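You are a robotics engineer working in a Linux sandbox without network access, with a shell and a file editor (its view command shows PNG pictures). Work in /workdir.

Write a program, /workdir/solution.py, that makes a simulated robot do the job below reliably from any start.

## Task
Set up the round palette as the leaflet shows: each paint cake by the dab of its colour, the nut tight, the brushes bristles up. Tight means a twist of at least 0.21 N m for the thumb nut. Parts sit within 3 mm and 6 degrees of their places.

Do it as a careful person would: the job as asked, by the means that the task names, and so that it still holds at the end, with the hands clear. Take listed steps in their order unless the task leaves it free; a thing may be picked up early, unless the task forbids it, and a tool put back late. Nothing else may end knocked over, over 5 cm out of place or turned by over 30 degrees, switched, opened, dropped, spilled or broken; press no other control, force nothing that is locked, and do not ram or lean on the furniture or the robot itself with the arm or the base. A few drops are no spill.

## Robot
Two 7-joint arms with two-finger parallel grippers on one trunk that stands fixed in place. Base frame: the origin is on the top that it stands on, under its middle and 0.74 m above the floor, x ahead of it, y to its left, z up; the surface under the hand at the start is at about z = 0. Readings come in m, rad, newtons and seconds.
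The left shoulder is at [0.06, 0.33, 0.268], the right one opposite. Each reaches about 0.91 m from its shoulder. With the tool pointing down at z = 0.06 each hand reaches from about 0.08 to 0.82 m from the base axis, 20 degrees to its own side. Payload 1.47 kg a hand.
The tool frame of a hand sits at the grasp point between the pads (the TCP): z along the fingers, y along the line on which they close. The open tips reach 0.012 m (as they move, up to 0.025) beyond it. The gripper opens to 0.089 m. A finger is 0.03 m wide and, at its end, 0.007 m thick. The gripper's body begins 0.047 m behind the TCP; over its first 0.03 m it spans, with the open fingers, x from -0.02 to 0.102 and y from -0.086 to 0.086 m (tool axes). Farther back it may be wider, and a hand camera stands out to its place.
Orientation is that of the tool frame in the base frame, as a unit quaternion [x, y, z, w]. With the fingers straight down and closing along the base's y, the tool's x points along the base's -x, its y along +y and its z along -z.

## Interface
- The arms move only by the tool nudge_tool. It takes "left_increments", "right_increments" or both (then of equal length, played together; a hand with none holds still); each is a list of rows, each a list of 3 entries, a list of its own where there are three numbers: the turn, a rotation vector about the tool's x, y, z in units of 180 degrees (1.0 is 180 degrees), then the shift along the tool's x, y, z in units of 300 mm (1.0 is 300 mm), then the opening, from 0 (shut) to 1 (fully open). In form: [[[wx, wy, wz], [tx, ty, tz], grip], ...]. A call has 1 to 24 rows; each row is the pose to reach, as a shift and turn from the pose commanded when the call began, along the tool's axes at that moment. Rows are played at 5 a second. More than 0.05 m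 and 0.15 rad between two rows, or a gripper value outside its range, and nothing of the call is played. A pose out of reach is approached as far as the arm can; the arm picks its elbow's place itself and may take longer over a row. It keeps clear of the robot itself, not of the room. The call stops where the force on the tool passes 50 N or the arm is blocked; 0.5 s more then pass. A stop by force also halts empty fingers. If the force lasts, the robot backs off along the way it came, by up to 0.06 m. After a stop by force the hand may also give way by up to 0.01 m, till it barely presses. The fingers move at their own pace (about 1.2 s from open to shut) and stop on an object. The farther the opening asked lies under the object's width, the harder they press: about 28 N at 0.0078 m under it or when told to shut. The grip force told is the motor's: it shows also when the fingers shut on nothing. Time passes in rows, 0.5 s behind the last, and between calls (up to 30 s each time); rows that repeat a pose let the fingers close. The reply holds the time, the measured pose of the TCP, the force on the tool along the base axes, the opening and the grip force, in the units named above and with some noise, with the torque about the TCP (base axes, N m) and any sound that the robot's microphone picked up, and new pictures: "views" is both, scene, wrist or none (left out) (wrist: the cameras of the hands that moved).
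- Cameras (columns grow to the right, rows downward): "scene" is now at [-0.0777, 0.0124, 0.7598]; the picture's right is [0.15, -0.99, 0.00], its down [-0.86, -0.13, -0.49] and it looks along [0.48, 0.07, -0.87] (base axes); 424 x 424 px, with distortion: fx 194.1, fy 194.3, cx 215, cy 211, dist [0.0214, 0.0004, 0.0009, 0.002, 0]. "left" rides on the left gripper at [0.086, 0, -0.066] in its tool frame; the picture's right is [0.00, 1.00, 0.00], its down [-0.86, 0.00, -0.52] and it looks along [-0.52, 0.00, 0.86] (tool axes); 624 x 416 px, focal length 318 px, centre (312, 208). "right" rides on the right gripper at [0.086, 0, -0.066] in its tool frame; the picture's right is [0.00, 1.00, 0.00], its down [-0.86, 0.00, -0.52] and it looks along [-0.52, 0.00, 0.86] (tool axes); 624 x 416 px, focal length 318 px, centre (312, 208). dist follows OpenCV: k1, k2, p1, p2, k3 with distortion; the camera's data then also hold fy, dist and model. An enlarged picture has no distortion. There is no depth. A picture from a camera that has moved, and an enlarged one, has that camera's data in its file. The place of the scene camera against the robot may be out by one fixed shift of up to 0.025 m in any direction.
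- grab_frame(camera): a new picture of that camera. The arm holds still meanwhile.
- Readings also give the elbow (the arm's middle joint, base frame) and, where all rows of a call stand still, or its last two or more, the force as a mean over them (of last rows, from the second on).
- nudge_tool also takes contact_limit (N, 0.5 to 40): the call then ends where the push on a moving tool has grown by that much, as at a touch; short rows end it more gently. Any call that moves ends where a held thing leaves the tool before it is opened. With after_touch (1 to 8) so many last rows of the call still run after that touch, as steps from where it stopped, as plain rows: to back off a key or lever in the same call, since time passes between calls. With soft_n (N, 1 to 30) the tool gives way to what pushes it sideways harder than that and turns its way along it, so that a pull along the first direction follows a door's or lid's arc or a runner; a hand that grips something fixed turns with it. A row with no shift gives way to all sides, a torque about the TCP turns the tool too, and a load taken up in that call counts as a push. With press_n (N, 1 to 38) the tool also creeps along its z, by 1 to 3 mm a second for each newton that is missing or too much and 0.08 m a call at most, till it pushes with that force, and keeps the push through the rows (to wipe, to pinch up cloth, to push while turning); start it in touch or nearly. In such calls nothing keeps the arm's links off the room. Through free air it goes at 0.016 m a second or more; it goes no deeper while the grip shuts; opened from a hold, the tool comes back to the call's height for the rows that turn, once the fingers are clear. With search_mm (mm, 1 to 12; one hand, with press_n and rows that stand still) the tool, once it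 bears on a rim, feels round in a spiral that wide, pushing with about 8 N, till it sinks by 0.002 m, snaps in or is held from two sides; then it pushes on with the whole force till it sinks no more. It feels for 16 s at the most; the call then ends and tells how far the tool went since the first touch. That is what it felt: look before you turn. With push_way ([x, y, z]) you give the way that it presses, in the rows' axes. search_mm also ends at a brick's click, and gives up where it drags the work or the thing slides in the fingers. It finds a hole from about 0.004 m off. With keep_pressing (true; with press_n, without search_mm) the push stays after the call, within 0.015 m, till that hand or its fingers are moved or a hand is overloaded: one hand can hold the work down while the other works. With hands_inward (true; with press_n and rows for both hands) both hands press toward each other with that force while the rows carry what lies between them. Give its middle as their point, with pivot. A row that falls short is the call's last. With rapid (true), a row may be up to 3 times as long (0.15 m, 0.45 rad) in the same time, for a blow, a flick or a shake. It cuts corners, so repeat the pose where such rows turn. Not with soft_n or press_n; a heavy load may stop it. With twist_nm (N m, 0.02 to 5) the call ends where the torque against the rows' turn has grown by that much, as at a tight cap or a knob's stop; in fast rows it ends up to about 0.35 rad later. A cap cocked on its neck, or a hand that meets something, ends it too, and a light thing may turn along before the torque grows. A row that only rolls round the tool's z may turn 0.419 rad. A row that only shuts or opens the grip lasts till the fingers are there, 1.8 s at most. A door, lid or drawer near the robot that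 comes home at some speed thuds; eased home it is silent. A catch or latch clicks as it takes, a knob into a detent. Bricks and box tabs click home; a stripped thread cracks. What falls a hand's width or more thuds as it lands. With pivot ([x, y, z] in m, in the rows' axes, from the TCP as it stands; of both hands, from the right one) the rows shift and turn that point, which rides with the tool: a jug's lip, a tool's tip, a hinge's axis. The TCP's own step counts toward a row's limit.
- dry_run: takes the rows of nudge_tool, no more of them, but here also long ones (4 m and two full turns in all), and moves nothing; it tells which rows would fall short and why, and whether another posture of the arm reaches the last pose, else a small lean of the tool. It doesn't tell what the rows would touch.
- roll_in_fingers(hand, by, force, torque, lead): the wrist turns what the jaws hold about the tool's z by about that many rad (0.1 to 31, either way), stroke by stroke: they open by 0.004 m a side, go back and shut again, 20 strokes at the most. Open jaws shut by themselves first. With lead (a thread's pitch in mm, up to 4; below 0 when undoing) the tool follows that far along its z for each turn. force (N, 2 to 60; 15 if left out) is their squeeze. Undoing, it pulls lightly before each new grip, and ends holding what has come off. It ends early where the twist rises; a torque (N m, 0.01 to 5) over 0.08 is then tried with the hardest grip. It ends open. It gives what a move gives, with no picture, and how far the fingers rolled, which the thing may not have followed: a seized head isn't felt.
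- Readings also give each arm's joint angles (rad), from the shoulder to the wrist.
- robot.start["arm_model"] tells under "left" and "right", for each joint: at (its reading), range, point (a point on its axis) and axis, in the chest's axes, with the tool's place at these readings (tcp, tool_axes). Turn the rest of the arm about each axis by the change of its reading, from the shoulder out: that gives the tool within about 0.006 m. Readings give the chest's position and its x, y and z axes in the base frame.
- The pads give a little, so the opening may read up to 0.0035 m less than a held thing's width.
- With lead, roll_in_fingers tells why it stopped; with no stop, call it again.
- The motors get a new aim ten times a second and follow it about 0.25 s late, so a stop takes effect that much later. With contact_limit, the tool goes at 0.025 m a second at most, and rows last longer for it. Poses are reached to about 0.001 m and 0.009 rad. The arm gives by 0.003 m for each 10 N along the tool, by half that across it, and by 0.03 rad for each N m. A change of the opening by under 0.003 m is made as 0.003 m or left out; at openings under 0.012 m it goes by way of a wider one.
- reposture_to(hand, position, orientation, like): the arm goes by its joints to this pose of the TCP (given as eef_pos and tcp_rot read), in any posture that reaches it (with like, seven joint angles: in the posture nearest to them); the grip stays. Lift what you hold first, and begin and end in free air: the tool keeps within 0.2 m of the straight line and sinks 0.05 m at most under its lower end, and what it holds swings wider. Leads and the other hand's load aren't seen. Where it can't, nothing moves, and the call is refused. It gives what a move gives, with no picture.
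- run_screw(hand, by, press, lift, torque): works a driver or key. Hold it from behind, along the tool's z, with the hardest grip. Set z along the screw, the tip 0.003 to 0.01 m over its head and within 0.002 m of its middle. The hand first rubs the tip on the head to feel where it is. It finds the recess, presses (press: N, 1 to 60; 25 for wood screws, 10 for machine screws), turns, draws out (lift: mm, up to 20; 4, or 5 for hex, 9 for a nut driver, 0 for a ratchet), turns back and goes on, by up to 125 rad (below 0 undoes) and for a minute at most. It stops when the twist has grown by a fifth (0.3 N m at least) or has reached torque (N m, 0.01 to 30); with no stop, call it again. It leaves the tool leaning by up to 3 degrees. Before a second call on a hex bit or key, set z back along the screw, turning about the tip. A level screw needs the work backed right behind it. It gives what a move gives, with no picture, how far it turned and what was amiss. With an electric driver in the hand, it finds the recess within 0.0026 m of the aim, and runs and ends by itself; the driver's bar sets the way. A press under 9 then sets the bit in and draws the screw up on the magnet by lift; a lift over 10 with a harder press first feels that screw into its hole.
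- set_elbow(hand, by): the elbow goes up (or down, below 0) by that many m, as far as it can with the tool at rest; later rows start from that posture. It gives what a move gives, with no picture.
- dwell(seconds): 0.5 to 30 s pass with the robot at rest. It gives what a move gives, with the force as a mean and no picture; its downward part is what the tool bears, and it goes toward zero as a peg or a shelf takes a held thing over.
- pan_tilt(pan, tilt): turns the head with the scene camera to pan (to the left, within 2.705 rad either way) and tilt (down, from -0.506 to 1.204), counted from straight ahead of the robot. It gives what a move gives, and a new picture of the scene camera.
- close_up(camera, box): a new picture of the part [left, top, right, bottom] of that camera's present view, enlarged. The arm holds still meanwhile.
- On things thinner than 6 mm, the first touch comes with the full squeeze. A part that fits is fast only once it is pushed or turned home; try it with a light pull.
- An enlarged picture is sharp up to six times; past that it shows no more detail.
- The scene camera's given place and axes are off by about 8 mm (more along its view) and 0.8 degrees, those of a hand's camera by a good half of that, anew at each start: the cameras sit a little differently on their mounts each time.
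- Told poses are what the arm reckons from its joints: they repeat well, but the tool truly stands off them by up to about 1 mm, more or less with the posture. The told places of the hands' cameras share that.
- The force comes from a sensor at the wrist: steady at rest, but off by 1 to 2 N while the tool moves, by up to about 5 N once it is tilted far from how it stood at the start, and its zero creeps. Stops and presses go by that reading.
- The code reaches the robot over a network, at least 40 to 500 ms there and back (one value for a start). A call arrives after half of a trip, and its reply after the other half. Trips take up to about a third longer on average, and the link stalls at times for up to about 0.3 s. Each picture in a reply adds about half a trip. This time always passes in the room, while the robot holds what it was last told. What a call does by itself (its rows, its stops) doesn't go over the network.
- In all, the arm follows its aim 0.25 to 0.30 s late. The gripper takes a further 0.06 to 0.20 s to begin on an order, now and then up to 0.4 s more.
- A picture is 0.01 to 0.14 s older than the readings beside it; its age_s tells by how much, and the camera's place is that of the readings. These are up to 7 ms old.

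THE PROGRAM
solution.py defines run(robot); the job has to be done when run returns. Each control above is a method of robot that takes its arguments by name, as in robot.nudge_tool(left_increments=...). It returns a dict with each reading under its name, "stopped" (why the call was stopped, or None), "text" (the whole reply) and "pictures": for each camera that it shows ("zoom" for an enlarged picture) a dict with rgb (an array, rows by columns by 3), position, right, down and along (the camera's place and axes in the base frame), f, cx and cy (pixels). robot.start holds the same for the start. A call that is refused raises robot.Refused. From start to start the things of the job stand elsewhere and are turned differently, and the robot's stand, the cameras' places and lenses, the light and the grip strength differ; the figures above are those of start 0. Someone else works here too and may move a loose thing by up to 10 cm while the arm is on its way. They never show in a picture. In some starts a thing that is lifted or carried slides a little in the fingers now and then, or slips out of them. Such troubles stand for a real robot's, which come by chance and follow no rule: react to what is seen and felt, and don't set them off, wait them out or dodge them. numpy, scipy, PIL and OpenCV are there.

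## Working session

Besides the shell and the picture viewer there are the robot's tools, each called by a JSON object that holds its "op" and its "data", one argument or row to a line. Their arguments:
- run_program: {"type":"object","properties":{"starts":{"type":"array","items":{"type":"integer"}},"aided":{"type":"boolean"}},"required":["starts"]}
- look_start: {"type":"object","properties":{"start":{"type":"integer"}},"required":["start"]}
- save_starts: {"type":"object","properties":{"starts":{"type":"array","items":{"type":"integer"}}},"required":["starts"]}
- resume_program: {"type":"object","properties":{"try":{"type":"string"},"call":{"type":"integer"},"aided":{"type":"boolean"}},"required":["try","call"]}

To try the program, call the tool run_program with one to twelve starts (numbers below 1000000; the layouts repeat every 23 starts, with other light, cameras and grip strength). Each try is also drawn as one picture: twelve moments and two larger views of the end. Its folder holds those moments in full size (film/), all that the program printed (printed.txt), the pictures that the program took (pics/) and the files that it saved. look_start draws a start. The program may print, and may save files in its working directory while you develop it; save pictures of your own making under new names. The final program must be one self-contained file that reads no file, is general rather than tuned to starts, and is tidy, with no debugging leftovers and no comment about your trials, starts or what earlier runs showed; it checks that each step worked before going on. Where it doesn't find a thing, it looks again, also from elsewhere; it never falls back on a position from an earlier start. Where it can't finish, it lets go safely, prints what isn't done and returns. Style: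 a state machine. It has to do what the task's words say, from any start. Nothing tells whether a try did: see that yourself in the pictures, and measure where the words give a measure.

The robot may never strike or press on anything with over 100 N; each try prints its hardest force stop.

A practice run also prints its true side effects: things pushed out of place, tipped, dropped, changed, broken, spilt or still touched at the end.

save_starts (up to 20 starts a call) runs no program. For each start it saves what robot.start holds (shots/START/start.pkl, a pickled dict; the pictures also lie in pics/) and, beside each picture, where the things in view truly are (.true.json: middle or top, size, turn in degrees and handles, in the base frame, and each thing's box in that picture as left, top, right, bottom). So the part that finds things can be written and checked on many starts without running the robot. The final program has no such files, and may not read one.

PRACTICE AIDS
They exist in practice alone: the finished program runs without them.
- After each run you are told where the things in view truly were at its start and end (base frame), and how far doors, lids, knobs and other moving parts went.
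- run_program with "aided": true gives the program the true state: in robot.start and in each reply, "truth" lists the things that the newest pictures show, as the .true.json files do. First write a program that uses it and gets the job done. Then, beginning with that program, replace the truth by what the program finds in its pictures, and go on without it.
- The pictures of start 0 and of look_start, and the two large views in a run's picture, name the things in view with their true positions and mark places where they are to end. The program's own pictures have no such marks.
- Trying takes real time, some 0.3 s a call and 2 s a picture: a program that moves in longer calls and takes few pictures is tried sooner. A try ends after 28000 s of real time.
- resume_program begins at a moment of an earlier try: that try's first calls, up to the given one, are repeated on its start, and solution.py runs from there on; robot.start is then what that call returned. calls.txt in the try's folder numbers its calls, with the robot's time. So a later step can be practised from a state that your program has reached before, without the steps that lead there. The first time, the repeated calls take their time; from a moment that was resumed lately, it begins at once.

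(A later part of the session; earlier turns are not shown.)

```bash
cd /workdir && cat src/p1_base.py src/p2_arm.py
```

```text
"""Sets up the round palette as its leaflet shows.

The hand cameras survey the table and are calibrated on the dish. A state machine then takes
the parts in the leaflet's order: it locates a part, grips it, measures how it sits in the
fingers and where the dish stands, inserts it by feel and checks by eye that it is seated.
Lengths are in m, angles in rad; poses are 4 x 4 matrices in the base frame.
"""
from collections import deque
from contextlib import suppress
from copy import copy
from dataclasses import dataclass
from enum import Enum, auto
from functools import partial

import cv2
import numpy as np
from scipy import ndimage, stats
from scipy.optimize import least_squares, linear_sum_assignment
from scipy.sparse.csgraph import dijkstra
from scipy.spatial.transform import Rotation

# ---------------------------------------------------------------------------------------------
# The kit
# ---------------------------------------------------------------------------------------------


@dataclass(frozen=True)
class Grip:
    """A way to hold an upright part: the fingers close along its y."""
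    pitch: float        # of the fingers from straight down; above 0 the camera is on top
    depth: float        # how far the fingers' leading corner passes the part's axis
    level: float        # of the fingers' lowest corner, over the part's underside
    cost: float


@dataclass(frozen=True)
class Kind:
    """Shape of a part. Its frame sits at its middle, with z pointing up once it is in place."""
    name: str
    colours: tuple
    radius: float       # half the side, if it is square
    height: float
    drop: float         # from this far over its seat it slides home when it is let go
    grips: tuple
    rounding: float = 0.0       # radius of its rims
    boss: float = 0.0           # height of a narrower stub under it
    square: bool = False
    reversible: bool = True
    mirror: float = 0.0         # share of its outline that may vanish as it mirrors the mat

    @property
    def span(self):
        """From where to where along its z the part has its full width and its own colour."""
        foot = -self.height / 2
        return (foot, foot + BRUSH_HANDLE) if self is BRUSH else (foot + self.boss, -foot)


# The cakes in the order of the leaflet's steps 2 to 4.
CAKE_ORDER = ("pink", "red", "orange", "yellow", "green", "teal", "blue", "purple",
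              "black", "grey", "brown", "beige")
CAKE = Kind("paint cake", CAKE_ORDER, 0.0189, 0.019, 0.003, (
    Grip(0, 0.015, 0.008, 0), Grip(0.3, 0.021, 0.008, 0.6), Grip(-0.3, 0.021, 0.008, 1),
    Grip(0.6, 0.021, 0.008, 1.4), Grip(-0.6, 0.018, 0.008, 2), Grip(0.9, 0.016, 0.008, 2.5)),
    rounding=0.002)
PLATE = Kind("brush plate", ("wood",), 0.0275, 0.014, 0.006, (
    Grip(0.54, 0.012, 0.002, 0), Grip(0.72, 0.014, 0.002, 0.5), Grip(0.3, 0.018, 0.002, 0.5),
    Grip(0, 0.015, 0.002, 0.8), Grip(-0.5, 0.010, 0.002, 2)), square=True)
SLEEVE = Kind("spacer sleeve", ("steel",), 0.011, 0.050, 0.01, (
    Grip(0, 0.015, 0.026, 0), Grip(0.35, 0.019, 0.022, 0.6), Grip(-0.3, 0.019, 0.022, 1),
    Grip(0.8, 0.009, 0.012, 2), Grip(-0.8, 0.009, 0.012, 2.5), Grip(1.1, 0.009, 0.016, 2.5)),
    mirror=0.15)
NUT = Kind("thumb nut", ("brass",), 0.0135, 0.018, 0.004, (
    Grip(0, 0.015, 0.007, 0), Grip(0.4, 0.021, 0.004, 1), Grip(-0.4, 0.018, 0.004, 1.5),
    Grip(0.8, 0.0115, -0.004, 3), Grip(-0.8, 0.0115, -0.004, 3.5)), boss=0.006, reversible=False)
BRUSH = Kind("brush", ("lacquer",), 0.0056, 0.162, 0.009, (
    Grip(-0.75, 0.007, 0.103, 0), Grip(-1.0, 0.007, 0.104, 0.7), Grip(-1.2, 0.006, 0.107, 2),
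    Grip(-1.0, 0.0045, 0.092, 1.5), Grip(-1.2, 0.0045, 0.092, 2.5), Grip(1.35, 0.0045, 0.093, 4),
    Grip(1.4, 0.007, 0.115, 6)), reversible=False)
KINDS = (BRUSH, PLATE, SLEEVE, NUT, CAKE)

DISH_RADIUS, DISH_FLOOR = 0.136, 0.012
WELL_RING, WELL_RADIUS, WELL_RIM = 0.095, 0.023, 0.019
DAB_RING, DAB_LEVEL, DAB_HALF_AXES = 0.1255, 0.0127, (0.0073, 0.0116)
POST_HALF, POST_SHOULDER, POST_TOP = 0.005, 0.090, 0.100
CRUISE = POST_TOP + 0.015       # things are carried with their underside at this height
THREAD_START, THREAD_PITCH_MM = 0.0975, 1.25
TIGHTENING_NM = 0.30            # the task asks for 0.21 at least
SEAT_SHIFT, BRUSH_SEAT_SHIFT, SEAT_TURN = 0.0025, 0.005, np.radians(5.5)
PLATE_HOLES = 0.0187 * np.array([(1, 1, 0), (1, -1, 0), (-1, 1, 0), (-1, -1, 0)])
PLATE_HOLE_RADIUS, PLATE_SQUARE_HALF = 0.0066, 0.0055
SLEEVE_BORE = 0.0072
NUT_BORE, NUT_BOSS_RADIUS, NUT_MEAN_RADIUS = 0.004, 0.0083, 0.0131
BRUSH_TAPER, BRUSH_HANDLE, BRUSH_FERRULE = 0.012, 0.105, 0.133    # from the handle's end
BRUSH_POINT, BRUSH_POINT_SLOPE = (0.1528, 0.161), -0.415          # where the bristles narrow
BRUSH_END_RADIUS = 0.003
BRUSH_ON_REST, REST_SPAN, REST_HALF_WIDTH, REST_TOP = 0.018, (0.043, 0.111), 0.02, 0.02
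LEAFLET_WIDTH, LEAFLET_HEIGHT, LEAFLET_LEAN = 0.42, 0.27, np.radians(30)
CLUTTER_HEIGHT = 0.035

# The dabs, anticlockwise from the dish's x axis, along which the post's sides run.
DAB_ORDER = ("yellow", "black", "grey", "brown", "beige", "green", "teal", "blue", "purple",
             "pink", "red", "orange")
COLOURS = {"pink": (222, 116, 164), "red": (186, 57, 55), "orange": (222, 115, 51),
           "yellow": (234, 205, 46), "green": (71, 151, 69), "teal": (51, 155, 164),
           "blue": (58, 84, 175), "purple": (108, 70, 161), "black": (60, 60, 61),
           "grey": (138, 144, 149), "brown": (108, 73, 56), "beige": (192, 162, 104),
           "white": (230, 231, 224), "wood": (205, 140, 80), "brass": (180, 150, 70),
           "glint": (255, 255, 200), "gold": (200, 155, 50), "lacquer": (170, 55, 45),
           "steel": (140, 142, 144), "bore": (40, 44, 52), "mat": (112, 130, 152)}
SHEENS = {"brass": ("gold", "glint"), "steel": ("bore",)}       # how else a metal may look

# ---------------------------------------------------------------------------------------------
# Geometry
# ---------------------------------------------------------------------------------------------

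UP = np.array([0.0, 0.0, 1.0])


class Setback(Exception):
    """A step could not be carried out; the state machine tries it afresh."""


class NoWay(Setback):
    """A move could not be planned or was refused; nothing has moved."""


def frame(position=(0, 0, 0), turn=(0, 0, 0)):
    """Pose(s) from position(s) and rotation vector(s)."""
    position, turn = np.broadcast_arrays(np.asarray(position, float), np.asarray(turn, float))
    pose = np.tile(np.eye(4), position.shape[:-1] + (1, 1))
    matrices = Rotation.from_rotvec(turn.reshape(-1, 3).copy()).as_matrix()
    pose[..., :3, :3] = matrices.reshape(position.shape + (3,))
    pose[..., :3, 3] = position
    return pose


OVERTURNED = frame(turn=(np.pi, 0, 0))


def yawed(angles):
    return frame(turn=np.multiply.outer(angles, UP))


def moved(pose, shift):
    """The pose(s) shifted along the base axes."""
    return frame(shift) @ pose


def inverse(pose):
    return np.linalg.inv(pose)


def apply(pose, points):
    """Points (n, 3) carried by pose(s) (..., 4, 4)."""
    return points @ np.swapaxes(pose[..., :3, :3], -1, -2) + pose[..., None, :3, 3]


def turn_of(pose):
    return Rotation.from_matrix(pose[..., :3, :3]).as_rotvec()


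def norm(vectors):
    return np.sqrt(np.einsum("...i,...i", vectors, vectors))


def unit(vectors):
    return vectors / np.maximum(norm(vectors), 1e-12)[..., None]


def round_trip(count):
    return np.arange(count) * 2 * np.pi / count


def heading(angles):
    return np.stack([np.cos(angles), np.sin(angles), np.zeros_like(angles)], -1)


SPOKES = heading(round_trip(len(DAB_ORDER)))      # toward the wells and dabs, in the dish's frame


def bearing_of(pose):
    """The direction in which the pose's z points, seen from above."""
    return np.arctan2(pose[1, 2], pose[0, 2])


def between(start, end, shares):
    """Poses on the straight way from start to end."""
    shares = np.asarray(shares, float)[:, None]
    step = inverse(start) @ end
    return start @ frame(shares * step[:3, 3], shares * turn_of(step))


def aligned(pose, axis):
    """The pose turned about its origin, the shortest way, until its z lies along axis."""
    cross = np.cross(pose[:3, 2], axis)
    angle = np.arctan2(norm(cross), pose[:3, 2] @ axis)
    about = unit(cross) if norm(cross) > 1e-9 else pose[:3, 0]
    result = frame(turn=about * angle) @ pose
    result[:3, 3] = pose[:3, 3]
    return result


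def levelled(pose, level):
    """The pose set upright at that height."""
    return moved(aligned(pose, UP), (level - pose[2, 3]) * UP)


@dataclass(eq=False)
class Solid:
    """A cylinder about its pose's z, or a box where two half widths are given."""
    pose: np.ndarray
    half_width: object
    half_height: float

    def distance(self, points):
        local = np.abs((points - self.pose[:3, 3]) @ self.pose[:3, :3])
        if np.ndim(self.half_width):
            excess = local - [*self.half_width, self.half_height]
        else:
            excess = np.stack([norm(local[..., :2]) - self.half_width,
                               local[..., 2] - self.half_height], -1)
        return norm(np.maximum(excess, 0)) + np.minimum(excess.max(-1), 0)

    @property
    def reach(self):
        return np.hypot(np.linalg.norm(self.half_width), self.half_height)


def solid_of(kind, pose, margin=0.0):
    radius = kind.radius + margin
    return Solid(pose, (radius, radius) if kind.square else radius, kind.height / 2 + margin)


def nearest(solids, points, within=0.15):
    """Distance from each point to the nearest solid; solids farther off are skipped."""
    flat = points.reshape(-1, 3)
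    result = np.full(len(flat), within)
    for solid in solids:
        near = norm(flat - solid.pose[:3, 3]) < solid.reach + within
        if near.any():
            result[near] = np.minimum(result[near], solid.distance(flat[near]))
    return result.reshape(points.shape[:-1])


@dataclass(eq=False)
class Part:
    """One part of the kit, and what is known of it."""
    kind: Kind
    colour: str
    pose: np.ndarray = None     # where it was seen last
    merit: float = 0.0          # how sure that sighting was
    rest: Solid = None          # the rest that a brush lies on
    seat: np.ndarray = None     # its place in the dish's frame, once it is in
    upset: bool = False         # whether it may lie any way up, on anything
    attempts: int = 0

    def __str__(self):
        return f"{self.colour} {self.kind.name}" if self.kind is CAKE else self.kind.name

    def lose(self):
        """Notes that only a close look can tell where the part is."""
        self.merit, self.upset, self.seat = 0.0, True, None


@dataclass(eq=False)
class Slot:
    """Where a part belongs."""
    kind: Kind
    colour: str
    pose: np.ndarray            # in the dish's frame
    mouth: float                # how far over its seat the part first meets the well, post or hole
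    screwed: bool = False       # whether the part of the step before is screwed down to it
    part: Part = None           # what fills it

    def __str__(self):
        return str(Part(self.kind, self.colour)) + " (screwed tight)" * self.screwed

    @property
    def rise(self):
        """How far over its seat the part arrives: clear of the post and of the brushes."""
        if self.kind is BRUSH:
            return BRUSH.height + 0.03
        return max(self.mouth + 0.03, CRUISE - self.pose[2, 3] + self.kind.height / 2)

    def is_for(self, part):
        return part.kind is self.kind and part.colour == self.colour

    def holds(self, pose):
        """Whether a part at that pose in the dish's frame sits in this slot."""
        error = inverse(self.pose) @ matched(self.kind, pose, self.pose)
        shift = np.hypot(norm(error[:2, 3]), max(error[2, 3], 0))
        return (shift < (BRUSH_SEAT_SHIFT if self.kind is BRUSH else SEAT_SHIFT)
                and norm(turn_of(error)) < SEAT_TURN)


def leaflet_slots():
    """The places of all parts, in the order of the leaflet's steps."""
    def slot(kind, colour, foot, mouth, spot=(0, 0, 0), screwed=False):
        return Slot(kind, colour, frame(spot + (foot + kind.height / 2) * UP), mouth - foot, screwed)

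    wells = dict(zip(DAB_ORDER, SPOKES * WELL_RING))
    lower_plate = DISH_FLOOR + PLATE.height
    return [*[slot(CAKE, colour, DISH_FLOOR, WELL_RIM, wells[colour]) for colour in CAKE_ORDER],
            slot(PLATE, "wood", DISH_FLOOR, POST_TOP),
            slot(SLEEVE, "steel", lower_plate, POST_TOP),
            slot(PLATE, "wood", lower_plate + SLEEVE.height, POST_TOP),
            slot(NUT, "brass", THREAD_START, POST_TOP),
            slot(NUT, "brass", POST_SHOULDER, POST_TOP, screwed=True),
            *[slot(BRUSH, "lacquer", DISH_FLOOR, POST_SHOULDER, hole) for hole in PLATE_HOLES]]


def matched(kind, pose, like):
    """Of the poses in which a part looks as it does at pose, the one that is nearest to like."""
    if kind.reversible and pose[:3, 2] @ like[:3, 2] < 0:
        pose = pose @ OVERTURNED
    turn = inverse(pose) @ like
    spin = np.arctan2(turn[1, 0] - turn[0, 1], turn[0, 0] + turn[1, 1])
    return pose @ yawed(np.round(spin / (np.pi / 2)) * np.pi / 2 if kind.square else spin)


def balls_of(kind, pose):
    """Balls (x, y, z, radius) that fill a part."""
    size = min(kind.radius, kind.height / 2, 0.007)
    spread, top = kind.radius - size, kind.height / 2 - size
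    ring = heading(round_trip(8)) * spread
    if kind.square:
        ring[1::2] *= np.sqrt(2)
    ring = np.vstack([ring, np.zeros(3)]) if spread > 0 else np.zeros((1, 3))
    levels = np.linspace(-top, top, int(np.ceil(top / size)) + 1)
    centres = apply(pose, np.concatenate([ring + level * UP for level in levels]))
    return np.c_[centres, np.full(len(centres), size)]


def skin_of(kind, count=50):
    """Spots spread over a part's body, and their normals times the areas that they stand for."""
    low, high = kind.span
    shares = (np.arange(count)[:, None] + 0.5) / count
    outward = heading(np.arange(count) * np.pi * (3 - np.sqrt(5)))
    rim = outward / np.abs(outward).max(1, keepdims=True) if kind.square else outward
    wall = rim * kind.radius + (low + shares * (high - low)) * UP
    face = rim * kind.radius * np.sqrt(shares)
    spots = [wall, face + low * UP, face + high * UP]
    normals = [2 * (high - low) * (np.trunc(rim) if kind.square else rim),
               *(np.tile(side * kind.radius * UP, (count, 1)) for side in (-1, 1))]
    return np.vstack(spots), np.vstack(normals) * np.pi * kind.radius / count


def ball_gap(first, second):
    """Least gap between two sets of balls (..., n, 4) and (..., m, 4)."""
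    centres, others = first[..., :3], second[..., :3]
    squares = (norm(centres)[..., :, None] ** 2 + norm(others)[..., None, :] ** 2
               - 2 * centres @ np.swapaxes(others, -1, -2))
    gaps = np.sqrt(np.maximum(squares, 0)) - first[..., :, None, 3] - second[..., None, :, 3]
    return gaps.min((-1, -2))


def carried(pose, balls):
    """Balls (n, 4) carried by pose(s)."""
    centres = apply(pose, balls[:, :3])
    return np.concatenate([centres, np.broadcast_to(balls[:, 3:], centres.shape[:-1] + (1,))], -1)


# ---------------------------------------------------------------------------------------------
# The robot
# ---------------------------------------------------------------------------------------------

FULL_OPENING = 0.0888
FINGER_HALF_WIDTH = 0.015
ELBOW_FOLD = 3.1            # beyond this angle the forearm comes too near the upper arm
FINGERS_DOWN = OVERTURNED
CAMERA_MOUNT = frame((0.0863, 0, -0.0664), (0, -0.5435, 0)) @ yawed(np.pi / 2)
# The robot's body as balls (x, y, z, radius): in the tool frame, under a shoulder, in the base frame.
GRIPPER_BODY = np.array([
    *[(0, y, -0.068, 0.023) for y in (-0.03, -0.01, 0.01, 0.03)],
    (0, -0.02, -0.1, 0.032), (0, 0.02, -0.1, 0.032),
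    (0, 0, -0.135, 0.046), (0, 0, -0.17, 0.048), (0, 0, -0.21, 0.042), (0, 0, -0.25, 0.042),
    (-0.046, 0, -0.092, 0.02), (-0.046, 0, -0.115, 0.02),
    (0.094, 0, -0.08, 0.021), (0.072, 0, -0.103, 0.009), (0.055, 0, -0.115, 0.009)])
COLUMN = np.array([(0, 0, -0.01, 0.066), (0, 0, 0.04, 0.052), (0, 0, 0.09, 0.05), (0, 0, 0.14, 0.05),
                   (0, 0, 0.19, 0.055), (-0.06, 0, 0.03, 0.033)])
MAST = np.array([(0, 0, 0.02, 0.03), (0, 0, 0.06, 0.025), (0, 0, 0.1, 0.022), (-0.04, 0, 0.12, 0.025)]
                + [(-0.14 * (z - 0.12), 0, z, 0.022) for z in np.arange(0.14, 0.72, 0.03)]
                + [(-0.08, 0, 0.76, 0.08)])


def fingertip(opening):
    """How far the tips reach beyond the TCP; the fingers swing on parallel links."""
    return np.sqrt(0.055 ** 2 - (opening / 2 - 0.0089) ** 2) - 0.030


def finger_balls(opening):
    """The fingers and their links, as balls in the tool frame."""
    tip, half = fingertip(opening), opening / 2
    joint = np.array([0, half + 0.010, tip - 0.045, 0.013])
    knuckle = np.array([0, 0.045 + 0.355 * opening, -0.04 - 0.4 * opening, 0.012])
    one = np.array([(x, half + 0.0035, tip - z, 0.0035)
                    for x in np.linspace(-0.0125, 0.0125, 5) for z in (0.003, 0.011)]
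                   + [(x, half + 0.007, tip - z, 0.0075)
                      for x in (-0.008, 0.008) for z in (0.022, 0.034)]
                   + [joint, (joint + knuckle) / 2, knuckle])
    return np.vstack([one, one * [1, -1, 1, 1]])


def hand_balls(opening):
    return np.vstack([finger_balls(opening), GRIPPER_BODY])


class Link:
    """The line to the robot; it keeps the newest readings."""

    def __init__(self, robot):
        self.robot = robot
        self.readings = dict(robot.start)

    def call(self, control, **arguments):
        try:
            reply = getattr(self.robot, control)(**arguments)
        except self.robot.Refused as refusal:
            raise NoWay(f"{control} was refused: {refusal}") from refusal
        self.readings.update(reply)
        return reply


class Arm:
    """Kinematics and moves of one arm, and what its hand holds."""

    def __init__(self, link, side):
        self.link, self.side = link, side
        model = link.readings["arm_model"][side]
        chest = np.array(link.readings["chest position"])
        self.zero = np.array(model["at"])
        self.low, self.high = np.array(model["range"]).T
        self.high[3] = min(self.high[3], ELBOW_FOLD)
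        self.points = np.array(model["point"]) + chest
        self.axes = unit(np.array(model["axis"]))
        self.flange = frame(np.array(model["tcp"]) + chest,
                            Rotation.from_matrix(np.array(model["tool_axes"]).T).as_rotvec())
        self.shoulder = self.points[1]
        self.outward = np.sign(self.shoulder[1])
        self.column = COLUMN + [*self.shoulder[:2], 0, 0]
        self.aim = self.pose                # the pose last commanded
        self.grip = self.opening            # the opening last commanded
        self.mount_shifts = []              # of the camera's told place from CAMERA_MOUNT
        self.camera_error = np.eye(4)       # of the camera's true pose from the told one
        self.mat_colour = None              # as that camera sees it
        self.load = None                    # the part in the fingers
        self.hold = None                    # its pose in the tool frame
        self.at_rest = self.keep_out()      # where the arm stands while the other one works

    def reading(self, name):
        return self.link.readings[f"{self.side}_{name}"]

    @property
    def pose(self):
        return frame(self.reading("eef_pos"), Rotation.from_quat(self.reading("tcp_rot")).as_rotvec())

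    @property
    def joints(self):
        return np.array(self.reading("joint angles"))

    @property
    def opening(self):
        return self.reading("width")

    def forward(self, postures):
        """Tool poses, and points on and directions of the joint axes, for postures (n, 7)."""
        turns = frame(turn=(postures - self.zero)[..., None] * self.axes)
        turns[..., :3, 3] = self.points - np.einsum("njab,jb->nja", turns[..., :3, :3], self.points)
        chain = turns.copy()
        for joint in range(1, 7):
            chain[:, joint] = chain[:, joint - 1] @ turns[:, joint]
        axes = np.einsum("njab,jb->nja", chain[..., :3, :3], self.axes)
        points = np.einsum("njab,jb->nja", chain[..., :3, :3], self.points) + chain[..., :3, 3]
        return chain[:, -1] @ self.flange, points, axes

    def solve(self, poses, seeds, steps=12):
        """Postures near the seeds that reach the poses, and which of them do."""
        postures = np.array(seeds, float)
        for _ in range(steps):
            tools, points, axes = self.forward(postures)
            error = np.c_[poses[:, :3, 3] - tools[:, :3, 3],
                          0.3 * turn_of(poses[:, :3, :3] @ np.swapaxes(tools[:, :3, :3], 1, 2))]
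            columns = np.concatenate([np.cross(axes, tools[:, None, :3, 3] - points), 0.3 * axes], -1)
            free = np.ones_like(postures)
            for _ in range(2):
                usable = columns * free[..., None]
                gram = np.swapaxes(usable, 1, 2) @ usable + 2e-4 * np.eye(6)
                change = (usable @ np.linalg.solve(gram, error[..., None]))[..., 0]
                free *= ~(((postures <= self.low + 0.06) & (change < 0))
                          | ((postures >= self.high - 0.06) & (change > 0)))
            change /= np.maximum(np.abs(change).max(1, keepdims=True) / 0.5, 1)
            postures = np.clip(postures + change, self.low + 0.06, self.high - 0.06)
        return postures, norm(error) < 0.002

    def postures_for(self, poses):
        """Elbow-up postures for the poses: (indices of the poses, postures)."""
        swings = np.array([(0, 0), (0.9, 0), (-0.9, 0), (0, 1.6), (0, -1.6), (0, 2.8), (0, -2.8)])
        index = np.repeat(np.arange(len(poses)), len(swings))
        elbow, wrist = np.tile(swings, (len(poses), 1)).T
        toward = poses[index, :3, 3] - 0.2 * poses[index, :3, 2] - self.shoulder
        bearing = np.arctan2(toward[:, 1], toward[:, 0]) * self.axes[0, 2]
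        seeds = np.tile([0, -0.1, 0, 2.1, 0, 1.0, 0], (len(index), 1))
        seeds[:, 0], seeds[:, 2], seeds[:, 4] = bearing - 0.8 * elbow, elbow, wrist
        tools, _, axes = self.forward(seeds)
        across, wanted = tools[:, :3, 0], poses[index, :3, 0]
        seeds[:, 6] = np.arctan2(np.sum(np.cross(across, wanted) * axes[:, 6], 1),
                                 np.sum(across * wanted, 1))
        postures, reached = self.solve(poses[index], np.clip(seeds, self.low + 0.1, self.high - 0.1), 25)
        return index[reached], postures[reached]

    def strain(self, postures):
        """How awkward the postures are: twisted, stretched, bent back or near a joint's stop."""
        room = np.minimum(postures - self.low, self.high - postures)
        return (0.5 * postures[:, 2] ** 2 + 0.12 * postures[:, 4] ** 2
                + 6 * (np.maximum(0.35 - room, 0) ** 2).sum(1)
                + 3 * np.maximum(0.7 - postures[:, 3], 0) + 1.5 * np.maximum(0.2 - postures[:, 5], 0))

    def shape(self, postures):
        """Tool poses, and the upper arm and the forearm as balls."""
        tools, points, axes = self.forward(postures)
        shoulder, bend, elbow, wrist = (points[:, joint] for joint in (1, 2, 3, 4))
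        along = axes[:, 4] * np.sum((wrist - elbow) * axes[:, 4], 1, keepdims=True)

        def balls(*entries):
            return np.stack([np.c_[centre, np.full(len(centre), size)] for centre, size in entries], 1)

        upper = balls(*[(shoulder + share * (bend - shoulder) + side * axes[:, 1], 0.05)
                        for share in (0, 0.25) for side in (-0.045, 0.045)],
                      *[(shoulder + share * (bend - shoulder), 0.055) for share in (0.5, 0.75)],
                      *[(elbow + side * axes[:, 3], 0.05) for side in (-0.045, 0.045)])
        lower = balls(*[(wrist - share * along, 0.05) for share in (0.8, 0.6, 0.4, 0.2)],
                      *[(wrist + side * axes[:, 5], 0.042) for side in (-0.025, 0.025)])
        return tools, upper, lower

    def balls(self):
        """The whole arm as it stands."""
        _, upper, lower = self.shape(self.joints[None])
        return np.vstack([self.column, upper[0], lower[0], carried(self.pose, hand_balls(self.opening))])

    def keep_out(self):
        """The room that the robot keeps free round this arm; more round the links that move."""
        balls = np.vstack([self.balls(), carried(self.pose, self.burden())])
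        balls[len(self.column):, 3] += 0.015
        return balls

    def burden(self):
        """The hand and what it holds, as balls in the tool frame."""
        balls = hand_balls(self.opening)
        return np.vstack([balls, balls_of(self.load.kind, self.hold)]) if self.load else balls

    def lowest(self):
        """Height of the lowest point of the hand and of what it holds."""
        balls = carried(self.pose, self.burden())
        return (balls[:, 2] - balls[:, 3]).min()

    def is_gripping(self):
        """Whether something keeps the fingers from the opening that they were told."""
        return self.opening > self.grip + 0.0025

    def _play(self, poses, **options):
        steps = inverse(self.aim) @ poses
        grip = float(np.clip(self.grip / FULL_OPENING, 0, 1))
        rows = [[(turn_of(step) / np.pi).tolist(), (step[:3, 3] / 0.3).tolist(), grip] for step in steps]
        reply = self.link.call("nudge_tool", **{f"{self.side}_increments": rows}, **options)
        shortfalls = (f"{key}: {reply[key]}" for key in reply if "out of reach" in key)
        return reply["stopped"] or next(shortfalls, None)

    def _resync(self):
        lag = inverse(self.aim) @ self.pose
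        if norm(lag[:3, 3]) > 0.003 or norm(turn_of(lag)) > 0.03:
            self.aim = self.pose

    def glide(self, goal, stride=0.035, **options):
        """Moves the tool straight to goal. Returns why it was stopped, if it was."""
        start = self.aim
        way = goal[:3, 3] - start[:3, 3]
        count = int(np.ceil(max(norm(way) / stride, norm(turn_of(inverse(start) @ goal)) / 0.12, 1)))
        poses = between(start, goal, np.arange(1, count + 1) / count)
        stopped = None
        for first in range(0, count, 24):
            stopped = self._play(poses[first:first + 24], **options)
            self.aim = poses[first:first + 24][-1]
            if stopped:
                share = (self.pose[:3, 3] - start[:3, 3]) @ way / max(way @ way, 1e-9)
                self.aim = between(start, goal, [share])[0]
                break
        self._resync()
        return stopped

    def rise(self, height, **options):
        return self.glide(moved(self.aim, height * UP), **options)

    def set_opening(self, opening):
        self.grip = opening
        self._play(self.aim[None])

    def press_down(self, force, **options):
        down = (-self.aim[2, :3]).tolist()
        self._play(np.stack([self.aim] * 2), press_n=force, push_way=down, **options)
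        self.aim = self.pose

    def swing(self, posture, goal=None, halvings=3):
        """Goes by the joints to that posture, or to goal in the like of it; by halves if refused."""
        goal = self.forward(posture[None])[0][0] if goal is None else goal
        try:
            reply = self.link.call("reposture_to", hand=self.side, position=goal[:3, 3].tolist(),
                                   orientation=Rotation.from_matrix(goal[:3, :3]).as_quat().tolist(),
                                   like=posture.tolist())
        except NoWay:
            if not halvings or not self.load:
                raise
            self.swing((self.joints + posture) / 2, None, halvings - 1)
            self.swing(posture, goal, halvings - 1)
            return
        self.aim = goal
        self._resync()
        if reply["stopped"]:
            raise Setback(f"the {self.side} arm was stopped on its way: {reply['stopped']}")

    def roll(self, angle, **options):
        """Screws on what is between the jaws. Returns the reply."""
        reply = self.link.call("roll_in_fingers", hand=self.side, by=angle, **options)
        self.aim, self.grip = self.pose, self.opening
        return reply
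```

```bash
cd /workdir && cat src/p3_room.py src/p4_view.py
```

```text
# ---------------------------------------------------------------------------------------------
# The room and the ways through it
# ---------------------------------------------------------------------------------------------

HOVER_MARGIN, OWN_MARGIN = 0.03, 0.028      # least gaps at rest: to the room and to the robot
TRAVEL_MARGIN, TRAVEL_FLOOR = 0.05, POST_TOP + 0.003
FUNNEL = 0.06               # the margin's growth with each rad that a way leads from a tight end
LOADED_SWING = 1.2          # the most that a joint turns at one go while the hand is loaded
TUCKED = (-1.15, 0, 2.2, 0, 2.1)        # joints 2 to 6 with the hand drawn up to the shoulder
EASY_REACH = 0.41           # at this distance from its shoulder a hand can lean every way
UNSURVEYED = (Solid(frame((0.4, 0, 0)), (1.2, 1.5), LEAFLET_HEIGHT - 0.01),
              Solid(frame((1.14, 0, 0)), (0.5, 1.5), 1.5))


@dataclass
class Descent:
    """A way down to one of several poses."""
    cost: float
    index: int
    top: np.ndarray         # the pose that it starts from
    posture: np.ndarray


def waypoints(arm, ends):
    """Postures by which a way between the ends may lead: over or beside the straight way, or tucked."""
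    line = np.linspace(*ends, 5)
    tools = arm.forward(line)[0]
    tools[:, :3, 3] = np.linspace(*tools[[0, -1], :3, 3], len(line))
    outward = unit((tools[:, :3, 3] - arm.shoulder) * [1, 1, 0])
    detours = np.concatenate([moved(tools, rise * UP + push * outward)
                              for rise in (0, 0.05, 0.11, 0.2, 0.3) for push in (0, 0.1, -0.1)])
    vias, reached = arm.solve(detours, np.tile(line, (len(detours) // len(line), 1)), 20)
    tucked = np.c_[line[:, 0], np.tile(TUCKED, (len(line), 1)), line[:, 6]]
    return np.vstack([vias[reached], tucked, (tucked + line) / 2])


def shortest_path(nodes, is_open):
    """The indices of the postures on a short open way from the first to the second, or None."""
    steps = nodes[:, None] - nodes
    lengths = 0.8 + np.abs(steps).max(-1) + 0.5 * norm(steps) + 0.3 * norm(steps[..., :6]) ** 2
    checked = set()
    for _ in range(300):
        distances, before = dijkstra(lengths, indices=0, return_predecessors=True)
        if np.isinf(distances[1]):
            break
        path = [1]
        while path[0] != 0:
            path.insert(0, before[path[0]])
        for leg in zip(path, path[1:]):
            if leg not in checked and not is_open(*nodes[list(leg)]):
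                lengths[leg] = np.inf
                break
            checked.add(leg)
        else:
            return path
    return None


class Room:
    """What the arms have to keep clear of, and how they get about."""

    def __init__(self, arms):
        self.arms = arms
        self.fixtures = list(UNSURVEYED)
        self.clutter = []
        self.mat = None         # the mat's outline
        self.dish = None
        self.parts = []
        self.shunned = []

    def other(self, arm):
        return next(other for other in self.arms if other is not arm)

    def place_dish(self, pose):
        self.dish = pose
        for part in self.parts:
            if part.seat is not None:
                part.pose = pose @ part.seat

    def note(self, part, sighting):
        """Takes down where a loose part was seen, or with None that it was missed."""
        part.merit = sighting.merit if sighting else 0.0
        if sighting:
            part.pose = sighting.pose
            if part.kind is BRUSH and not part.upset:
                part.rest = rest_under(part.pose)
            self.clutter = [solid for solid in self.clutter if solid.distance(part.pose[:3, 3]) > 0]

    def loose(self):
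        """The parts that are neither in place nor in a hand."""
        return [part for part in self.parts
                if part.seat is None and all(part is not arm.load for arm in self.arms)]

    def mat_margin(self, point):
        """How far the point lies within the mat's outline."""
        return cv2.pointPolygonTest(self.mat, point[:2].tolist(), True)

    def is_on_mat(self, point, margin=0.0):
        """Whether the point lies over the mat, and beside the dish and the fixtures."""
        return (self.mat_margin(point) > margin
                and norm(point[:2] - self.dish[:2, 3]) > DISH_RADIUS + margin
                and nearest(self.fixtures, point) > margin)

    def free_spots(self, arm, without):
        """A few places on the mat, in the arm's easy reach, that are far from everything."""
        grid = np.meshgrid(np.arange(0.2, 0.56, 0.03), np.arange(-0.1, 0.6, 0.03) * arm.outward, [0])
        points = np.stack(grid, -1).reshape(-1, 3)
        points = points[[self.is_on_mat(point, 0.04) for point in points]]
        gaps = nearest(self.solids(without), points, 0.1)
        reaches = norm(points[:, :2] - arm.shoulder[:2])
        return points[np.argsort(0.4 * np.abs(reaches - EASY_REACH) - gaps)[:12:4]]

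    def uprights(self, without=None):
        """Everything that stands out from the table and from the dish's floor."""
        held = [arm.load for arm in self.arms]
        solids = [solid_of(part.kind, part.pose) for part in self.parts
                  if part.merit and part is not without and part not in held]
        return solids + ([] if self.dish is None else [self.post()]) + self.clutter + self.fixtures

    def look_alikes(self, colour):
        """The known things that may show that colour."""
        parts = [part for part in self.parts if part.merit
                 and (part.kind is BRUSH or colour_gap(COLOURS[part.colour], colour) < 0.5)]
        return [self.post(), *self.fixtures, *(solid_of(part.kind, part.pose, 0.002) for part in parts)]

    def solids(self, without=None):
        solids = self.uprights(without) + [part.rest for part in self.parts if part.rest]
        if self.dish is not None:
            solids += [Solid(self.dish, DISH_RADIUS, DISH_FLOOR), *self.wells()]
        return solids

    def post(self):
        return Solid(self.dish, POST_HALF * 1.4, POST_TOP)

    def wells(self):
        return [Solid(well, WELL_RADIUS, WELL_RIM) for well in self.dish @ frame(SPOKES * WELL_RING)]

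    def clearance(self, balls, without=None):
        """Least gap between each set of balls (..., n, 4) and the table with all on it."""
        gaps = np.minimum(nearest(self.solids(without), balls[..., :3], 0.12), balls[..., 2])
        return (gaps - balls[..., 3]).min(-1)

    def freedom(self, arm, postures, burden, without=None):
        """For each posture: the least gap to the room, and that to the robot itself.

        The robot guards itself as though its fingers were wide open.
        """
        tools, upper, lower = arm.shape(postures)
        hand = carried(tools, np.vstack([burden, finger_balls(FULL_OPENING)]))
        outer = np.concatenate([hand, lower], 1)
        other = self.other(arm)
        guarded = np.vstack([MAST, other.keep_out() if other.load else other.at_rest])
        whole = np.concatenate([outer, upper], 1)
        return (self.clearance(np.concatenate([hand[:, :len(burden)], lower, upper[:, 4:]], 1), without),
                np.minimum.reduce([ball_gap(whole, guarded), ball_gap(outer, arm.column),
                                   ball_gap(outer, upper[:, :4]), ball_gap(hand, upper)]))

    def shun(self, arm, pose):
        """Notes a tool pose that has led to trouble; the like of it is chosen less readily."""
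        self.shunned.append((arm, pose))

    def dislike(self, arm, poses, gap, own_gap):
        """The cost of tool poses: for tight quarters, reaching across, leaning jaws and past trouble."""
        costs = 40 * np.maximum(0.02 - gap, 0) + 60 * np.maximum(0.055 - own_gap, 0)
        costs += 2 * np.maximum(-arm.outward * poses[:, 1, 3], 0) + 3 * np.abs(poses[:, 2, 1])
        for pose in (pose for whose, pose in self.shunned if whose is arm):
            steps = inverse(pose) @ poses
            costs += 3 * np.exp(-(norm(steps[:, :3, 3]) / 0.04) ** 2 - (norm(turn_of(steps)) / 0.4) ** 2)
        return costs

    def stances(self, arm, poses, burden, margin, without=None):
        """The ways to put the tool at the poses: (indices of the poses, postures, costs)."""
        roomy = np.flatnonzero(self.clearance(carried(poses, burden), without) > margin)
        if not len(roomy):
            return roomy, np.zeros((0, 7)), np.zeros(0)
        index, postures = arm.postures_for(poses[roomy])
        if not len(index):
            return index, postures, np.zeros(0)
        gap, own_gap = self.freedom(arm, postures, burden, without)
        costs = arm.strain(postures) + self.dislike(arm, poses[roomy[index]], gap, own_gap)
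        good = (gap > margin) & (own_gap > OWN_MARGIN)
        return roomy[index[good]], postures[good], costs[good]

    def finger_room(self, poses, opening, part):
        """The gap beside the fingers as they come down to the poses; below 0 if they hit."""
        fingers = finger_balls(opening)
        lowest, *higher = (self.clearance(carried(moved(poses, rise * UP), fingers), part)
                           for rise in (0, 0.005, 0.02, 0.04))
        return np.where(lowest > -0.001, np.min(higher, 0), -1)

    def descents(self, arm, poses, rise, opening, part):
        """The ways to bring the hand down to the poses from rise above them, cheapest first."""
        gaps = self.finger_room(poses, opening, part) if len(poses) else np.zeros(0)
        roomy = np.flatnonzero(gaps > 0.002)
        if not len(roomy):
            return []
        body = np.vstack([finger_balls(opening).reshape(2, -1, 4)[:, -3:].reshape(-1, 4), GRIPPER_BODY])
        index, postures, costs = self.stances(arm, poses[roomy], body, 0.003, part)
        if not len(index):
            return []
        index = roomy[index]
        tops = moved(poses[index], rise * UP)
        postures, reached = arm.solve(tops, postures)
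        gap, own_gap = self.freedom(arm, postures, body)
        costs += 0.5 * arm.strain(postures) + self.dislike(arm, tops, gap, own_gap)
        costs += 500 * np.maximum(0.0055 - gaps[index], 0)
        return [Descent(costs[way], index[way], tops[way], postures[way]) for way in np.argsort(costs)
                if reached[way] and gap[way] > 0.003 and own_gap[way] > OWN_MARGIN]

    def route(self, arm, goal):
        """Postures that lead from where the arm stands to goal, clear of everything."""
        burden = arm.burden()

        def lowest(postures):
            return (apply(arm.forward(postures)[0], burden[:, :3])[..., 2] - burden[:, 3]).min(1)

        ends = np.stack([arm.joints, goal])
        gap, own_gap = self.freedom(arm, ends, burden)
        own_margin = min(0.045, own_gap.min() - 0.003)
        floor = min(TRAVEL_FLOOR, lowest(ends).min() - 0.003)

        def is_clear(postures):
            gaps, own_gaps = self.freedom(arm, postures, burden)
            funnels = gap - 0.003 + FUNNEL * np.abs(postures[:, None] - ends).max(-1)
            margins = funnels.min(1, initial=TRAVEL_MARGIN)
            return (gaps > margins) & (own_gaps > own_margin) & (lowest(postures) > floor)

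        def is_open(start, end):
            turns = np.abs(end - start)
            way = np.linspace(start, end, 3 + int(turns[:6].sum() / 0.06 + turns[6] / 0.2))
            places = arm.forward(way)[0][:, :3, 3]
            stray = norm(places - np.linspace(places[0], places[-1], len(way))).max()
            sag = min(places[0, 2], places[-1, 2]) - places[:, 2].min()
            return stray < 0.15 and sag < 0.035 and is_clear(way).all()

        if is_open(*ends):
            return ends[1:]
        vias = waypoints(arm, ends)
        nodes = np.vstack([ends, vias[is_clear(vias)]])
        path = shortest_path(nodes, is_open)
        if path is None:
            raise NoWay(f"the {arm.side} arm has no clear way")
        return nodes[path[1:]]

    def travel(self, arm, pose, posture):
        """Takes the tool to pose, with the arm in that posture."""
        corners = [arm.joints, *self.route(arm, posture)]
        stride = LOADED_SWING if arm.load else np.inf
        route = np.vstack([np.linspace(start, end, 2 + int(np.abs(end - start).max() / stride))[1:]
                           for start, end in zip(corners, corners[1:])])
        for via in route[:-1]:
            arm.swing(via)
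        arm.swing(posture, pose)

    def travel_by_any(self, arm, ways):
        """Takes the arm to the top of the first of the descents that it can get to."""
        tried = []
        for way in ways:
            if way.index not in tried and len(tried) < 6:
                try:
                    self.travel(arm, way.top, way.posture)
                    return way
                except NoWay:
                    tried.append(way.index)
                    self.shun(arm, way.top)
        raise NoWay(f"the {arm.side} arm cannot get to where it is wanted")

    def travel_to_any(self, arm, poses, costs):
        """Takes the tool to the handiest of the poses."""
        index, postures, strains = self.stances(arm, poses, arm.burden(), HOVER_MARGIN)
        totals = costs[index] + strains + 0.4 * np.abs(postures - arm.joints).max(1, initial=0)
        self.travel_by_any(arm, [Descent(totals[way], index[way], poses[index[way]], postures[way])
                                 for way in np.argsort(totals)])

    def park(self, arm):
        """Takes the arm up and aside, out of the way of the other one."""
        spot = arm.shoulder * [1, 1, 0] + (0.17, 0.33 * arm.outward, 0.37)
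        if norm(arm.pose[:3, 3] - spot) > 0.02:
            self.travel_to_any(arm, moved(yawed(round_trip(6)) @ FINGERS_DOWN, spot), np.zeros(6))
        arm.at_rest = arm.keep_out()

    def make_way_for(self, arm):
        """Parks the other arm, unless that one holds something."""
        if not self.other(arm).load:
            self.park(self.other(arm))

# ---------------------------------------------------------------------------------------------
# Pictures
# ---------------------------------------------------------------------------------------------

LOOKING_DOWN = 0.5435       # pitch of the tool at which its camera looks straight down
MAT_COLOUR, MAT_TINT_SPREAD = np.array(COLOURS["mat"], float), 0.08
PLAN_CELL = 0.0015


def shadowed(eye, points, balls):
    """Whether a ball lies between the eye and each of the points."""
    ways = points - eye
    lengths = norm(ways)[..., None]
    offsets = balls[:, :3] - eye
    along = ways @ offsets.T / lengths
    near = np.clip(along, 0, lengths)
    return (norm(offsets) ** 2 - near * (2 * along - near) < balls[:, 3] ** 2).any(-1)


def hidden_by(solids, eye, points):
    """Whether a solid lies between the eye and each of the points."""
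    ways = unit(eye - points)
    reach = norm(eye - points)
    gone = np.full(len(points), 0.002)
    hidden = np.zeros(len(points), bool)
    solids = [solid for solid in solids
              if shadowed(eye, points, np.array([[*solid.pose[:3, 3], solid.reach]])).any()]
    for _ in range(14):
        gap = nearest(solids, points + ways * gone[:, None], 0.1)
        hidden |= (gap < 0.0002) & (gone < reach)
        gone += np.maximum(gap, 0.002)
    return hidden


def tint_of(colours):
    """Log ratios of red and of blue to green; they do not depend on the brightness."""
    logs = np.log(np.maximum(colours, 8))
    return logs[..., ::2] - logs[..., 1:2]


def mat_colour_in(rgb):
    """The mat's colour in a picture that shows much of it: the commonest bluish one."""
    colours = cv2.blur(rgb.astype(np.float32), (5, 5))[::4, ::4].reshape(-1, 3)
    colours = colours[colours[:, 1] >= 0.33 * np.percentile(colours[:, 1], 90)]
    tints = tint_of(colours)
    blueness = tints[:, 1] - tints[:, 0]
    chosen = blueness >= np.percentile(blueness, 70)
    for _ in range(4):
        gaps = norm(tints - np.median(tints[chosen], 0))
        chosen = gaps <= max(MAT_TINT_SPREAD, gaps.min())
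    return np.maximum(np.median(colours[chosen], 0), 1)


def looks_like_mat(colours):
    return (norm(tint_of(colours) - tint_of(MAT_COLOUR)) < MAT_TINT_SPREAD) & (colours[..., 1] > 60)


class View:
    """A picture of a hand's camera, balanced so that the mat has its usual colour."""

    def __init__(self, arm, picture, body):
        axes = np.c_[picture["right"], picture["down"], picture["along"]]
        self.told = frame(picture["position"], Rotation.from_matrix(axes).as_rotvec())
        arm.mount_shifts.append((inverse(arm.pose @ CAMERA_MOUNT) @ self.told)[:3, 3])
        self.arm = arm
        self.tool = self.told @ inverse(CAMERA_MOUNT @ frame(np.mean(arm.mount_shifts, 0)))
        fingers = carried(self.tool, finger_balls(arm.opening)) + [0, 0, 0, 0.0015]
        self.blockers = np.vstack([fingers, body])
        self.focal, self.centre = picture["f"], np.array([picture["cx"], picture["cy"]]) - 0.5
        rgb = np.ascontiguousarray(picture["rgb"])
        self.size = np.array(rgb.shape[1::-1])
        if arm.mat_colour is None:
            arm.mat_colour = mat_colour_in(rgb)
        self.image = (rgb * (MAT_COLOUR / arm.mat_colour)).astype(np.float32)
        smooth = cv2.blur(self.image, (3, 3))
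        mat = looks_like_mat(smooth)
        if mat.mean() > 0.03:
            self.image *= MAT_COLOUR[1] / np.median(smooth[mat, 1])

    @property
    def pose(self):
        return self.told @ self.arm.camera_error

    @property
    def eye(self):
        return self.pose[:3, 3]

    @property
    def middle(self):
        """The point of the table in the picture's middle."""
        return self.on_level(self.centre, 0)

    def between_fingers(self):
        """The same view for what lies between the pads, which nothing hides."""
        view = copy(self)
        view.blockers = np.zeros((0, 4))
        return view

    def pixels(self, points):
        pose = self.pose
        local = (points - pose[:3, 3]) @ pose[:3, :3]
        return local[..., :2] / np.maximum(local[..., 2:], 1e-3) * self.focal + self.centre

    def on_level(self, pixels, level):
        """The points at that height which the pixels show."""
        flat = (np.asarray(pixels, float) - self.centre) / self.focal
        rays = np.concatenate([flat, np.ones_like(flat[..., :1])], -1) @ self.pose[:3, :3].T
        return self.eye + rays * (level - self.eye[2]) / np.minimum(rays[..., 2:], -1e-3)

    def scale(self, points):
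        """Pixels to the metre at the points."""
        return self.focal / norm(points - self.eye)

    def frames(self, pixels):
        return ((pixels > 3) & (pixels < self.size - 4)).all(-1)

    def shows(self, points, solids=()):
        """Whether the points lie in the picture, with no solid and none of the robot before them."""
        shown = self.frames(self.pixels(points))
        shown[shown] = ~shadowed(self.eye, points[shown], self.blockers)
        if len(solids) and shown.any():
            shown[shown] = ~hidden_by(solids, self.eye, points[shown])
        return shown

    def sample(self, pixels):
        """The colours at pixels (..., 2)."""
        grid = pixels.reshape(-1, pixels.shape[-2], 2).astype(np.float32)
        colours = cv2.remap(self.image, grid, None, cv2.INTER_LINEAR, borderMode=cv2.BORDER_REPLICATE)
        return colours.reshape(pixels.shape[:-1] + self.image.shape[2:])

    def colours(self, points):
        return self.sample(self.pixels(points))

    def plan(self, centre, reach, level, cell=PLAN_CELL):
        """The picture as a map of the plane at that height: (its points, their colours)."""
        steps = np.arange(-reach, reach, cell)
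        points = np.stack(np.meshgrid(centre[0] + steps, centre[1] + steps, [level]), -1)[:, :, 0]
        pose = self.pose
        lens = np.array([[self.focal, 0, self.centre[0]], [0, self.focal, self.centre[1]], [0, 0, 1]])
        warp = lens @ pose[:3, :3].T @ np.c_[[cell, 0, 0], [0, cell, 0], points[0, 0] - pose[:3, 3]]
        return points, cv2.warpPerspective(self.image, warp, points.shape[:2],
                                           flags=cv2.INTER_LINEAR | cv2.WARP_INVERSE_MAP)
```

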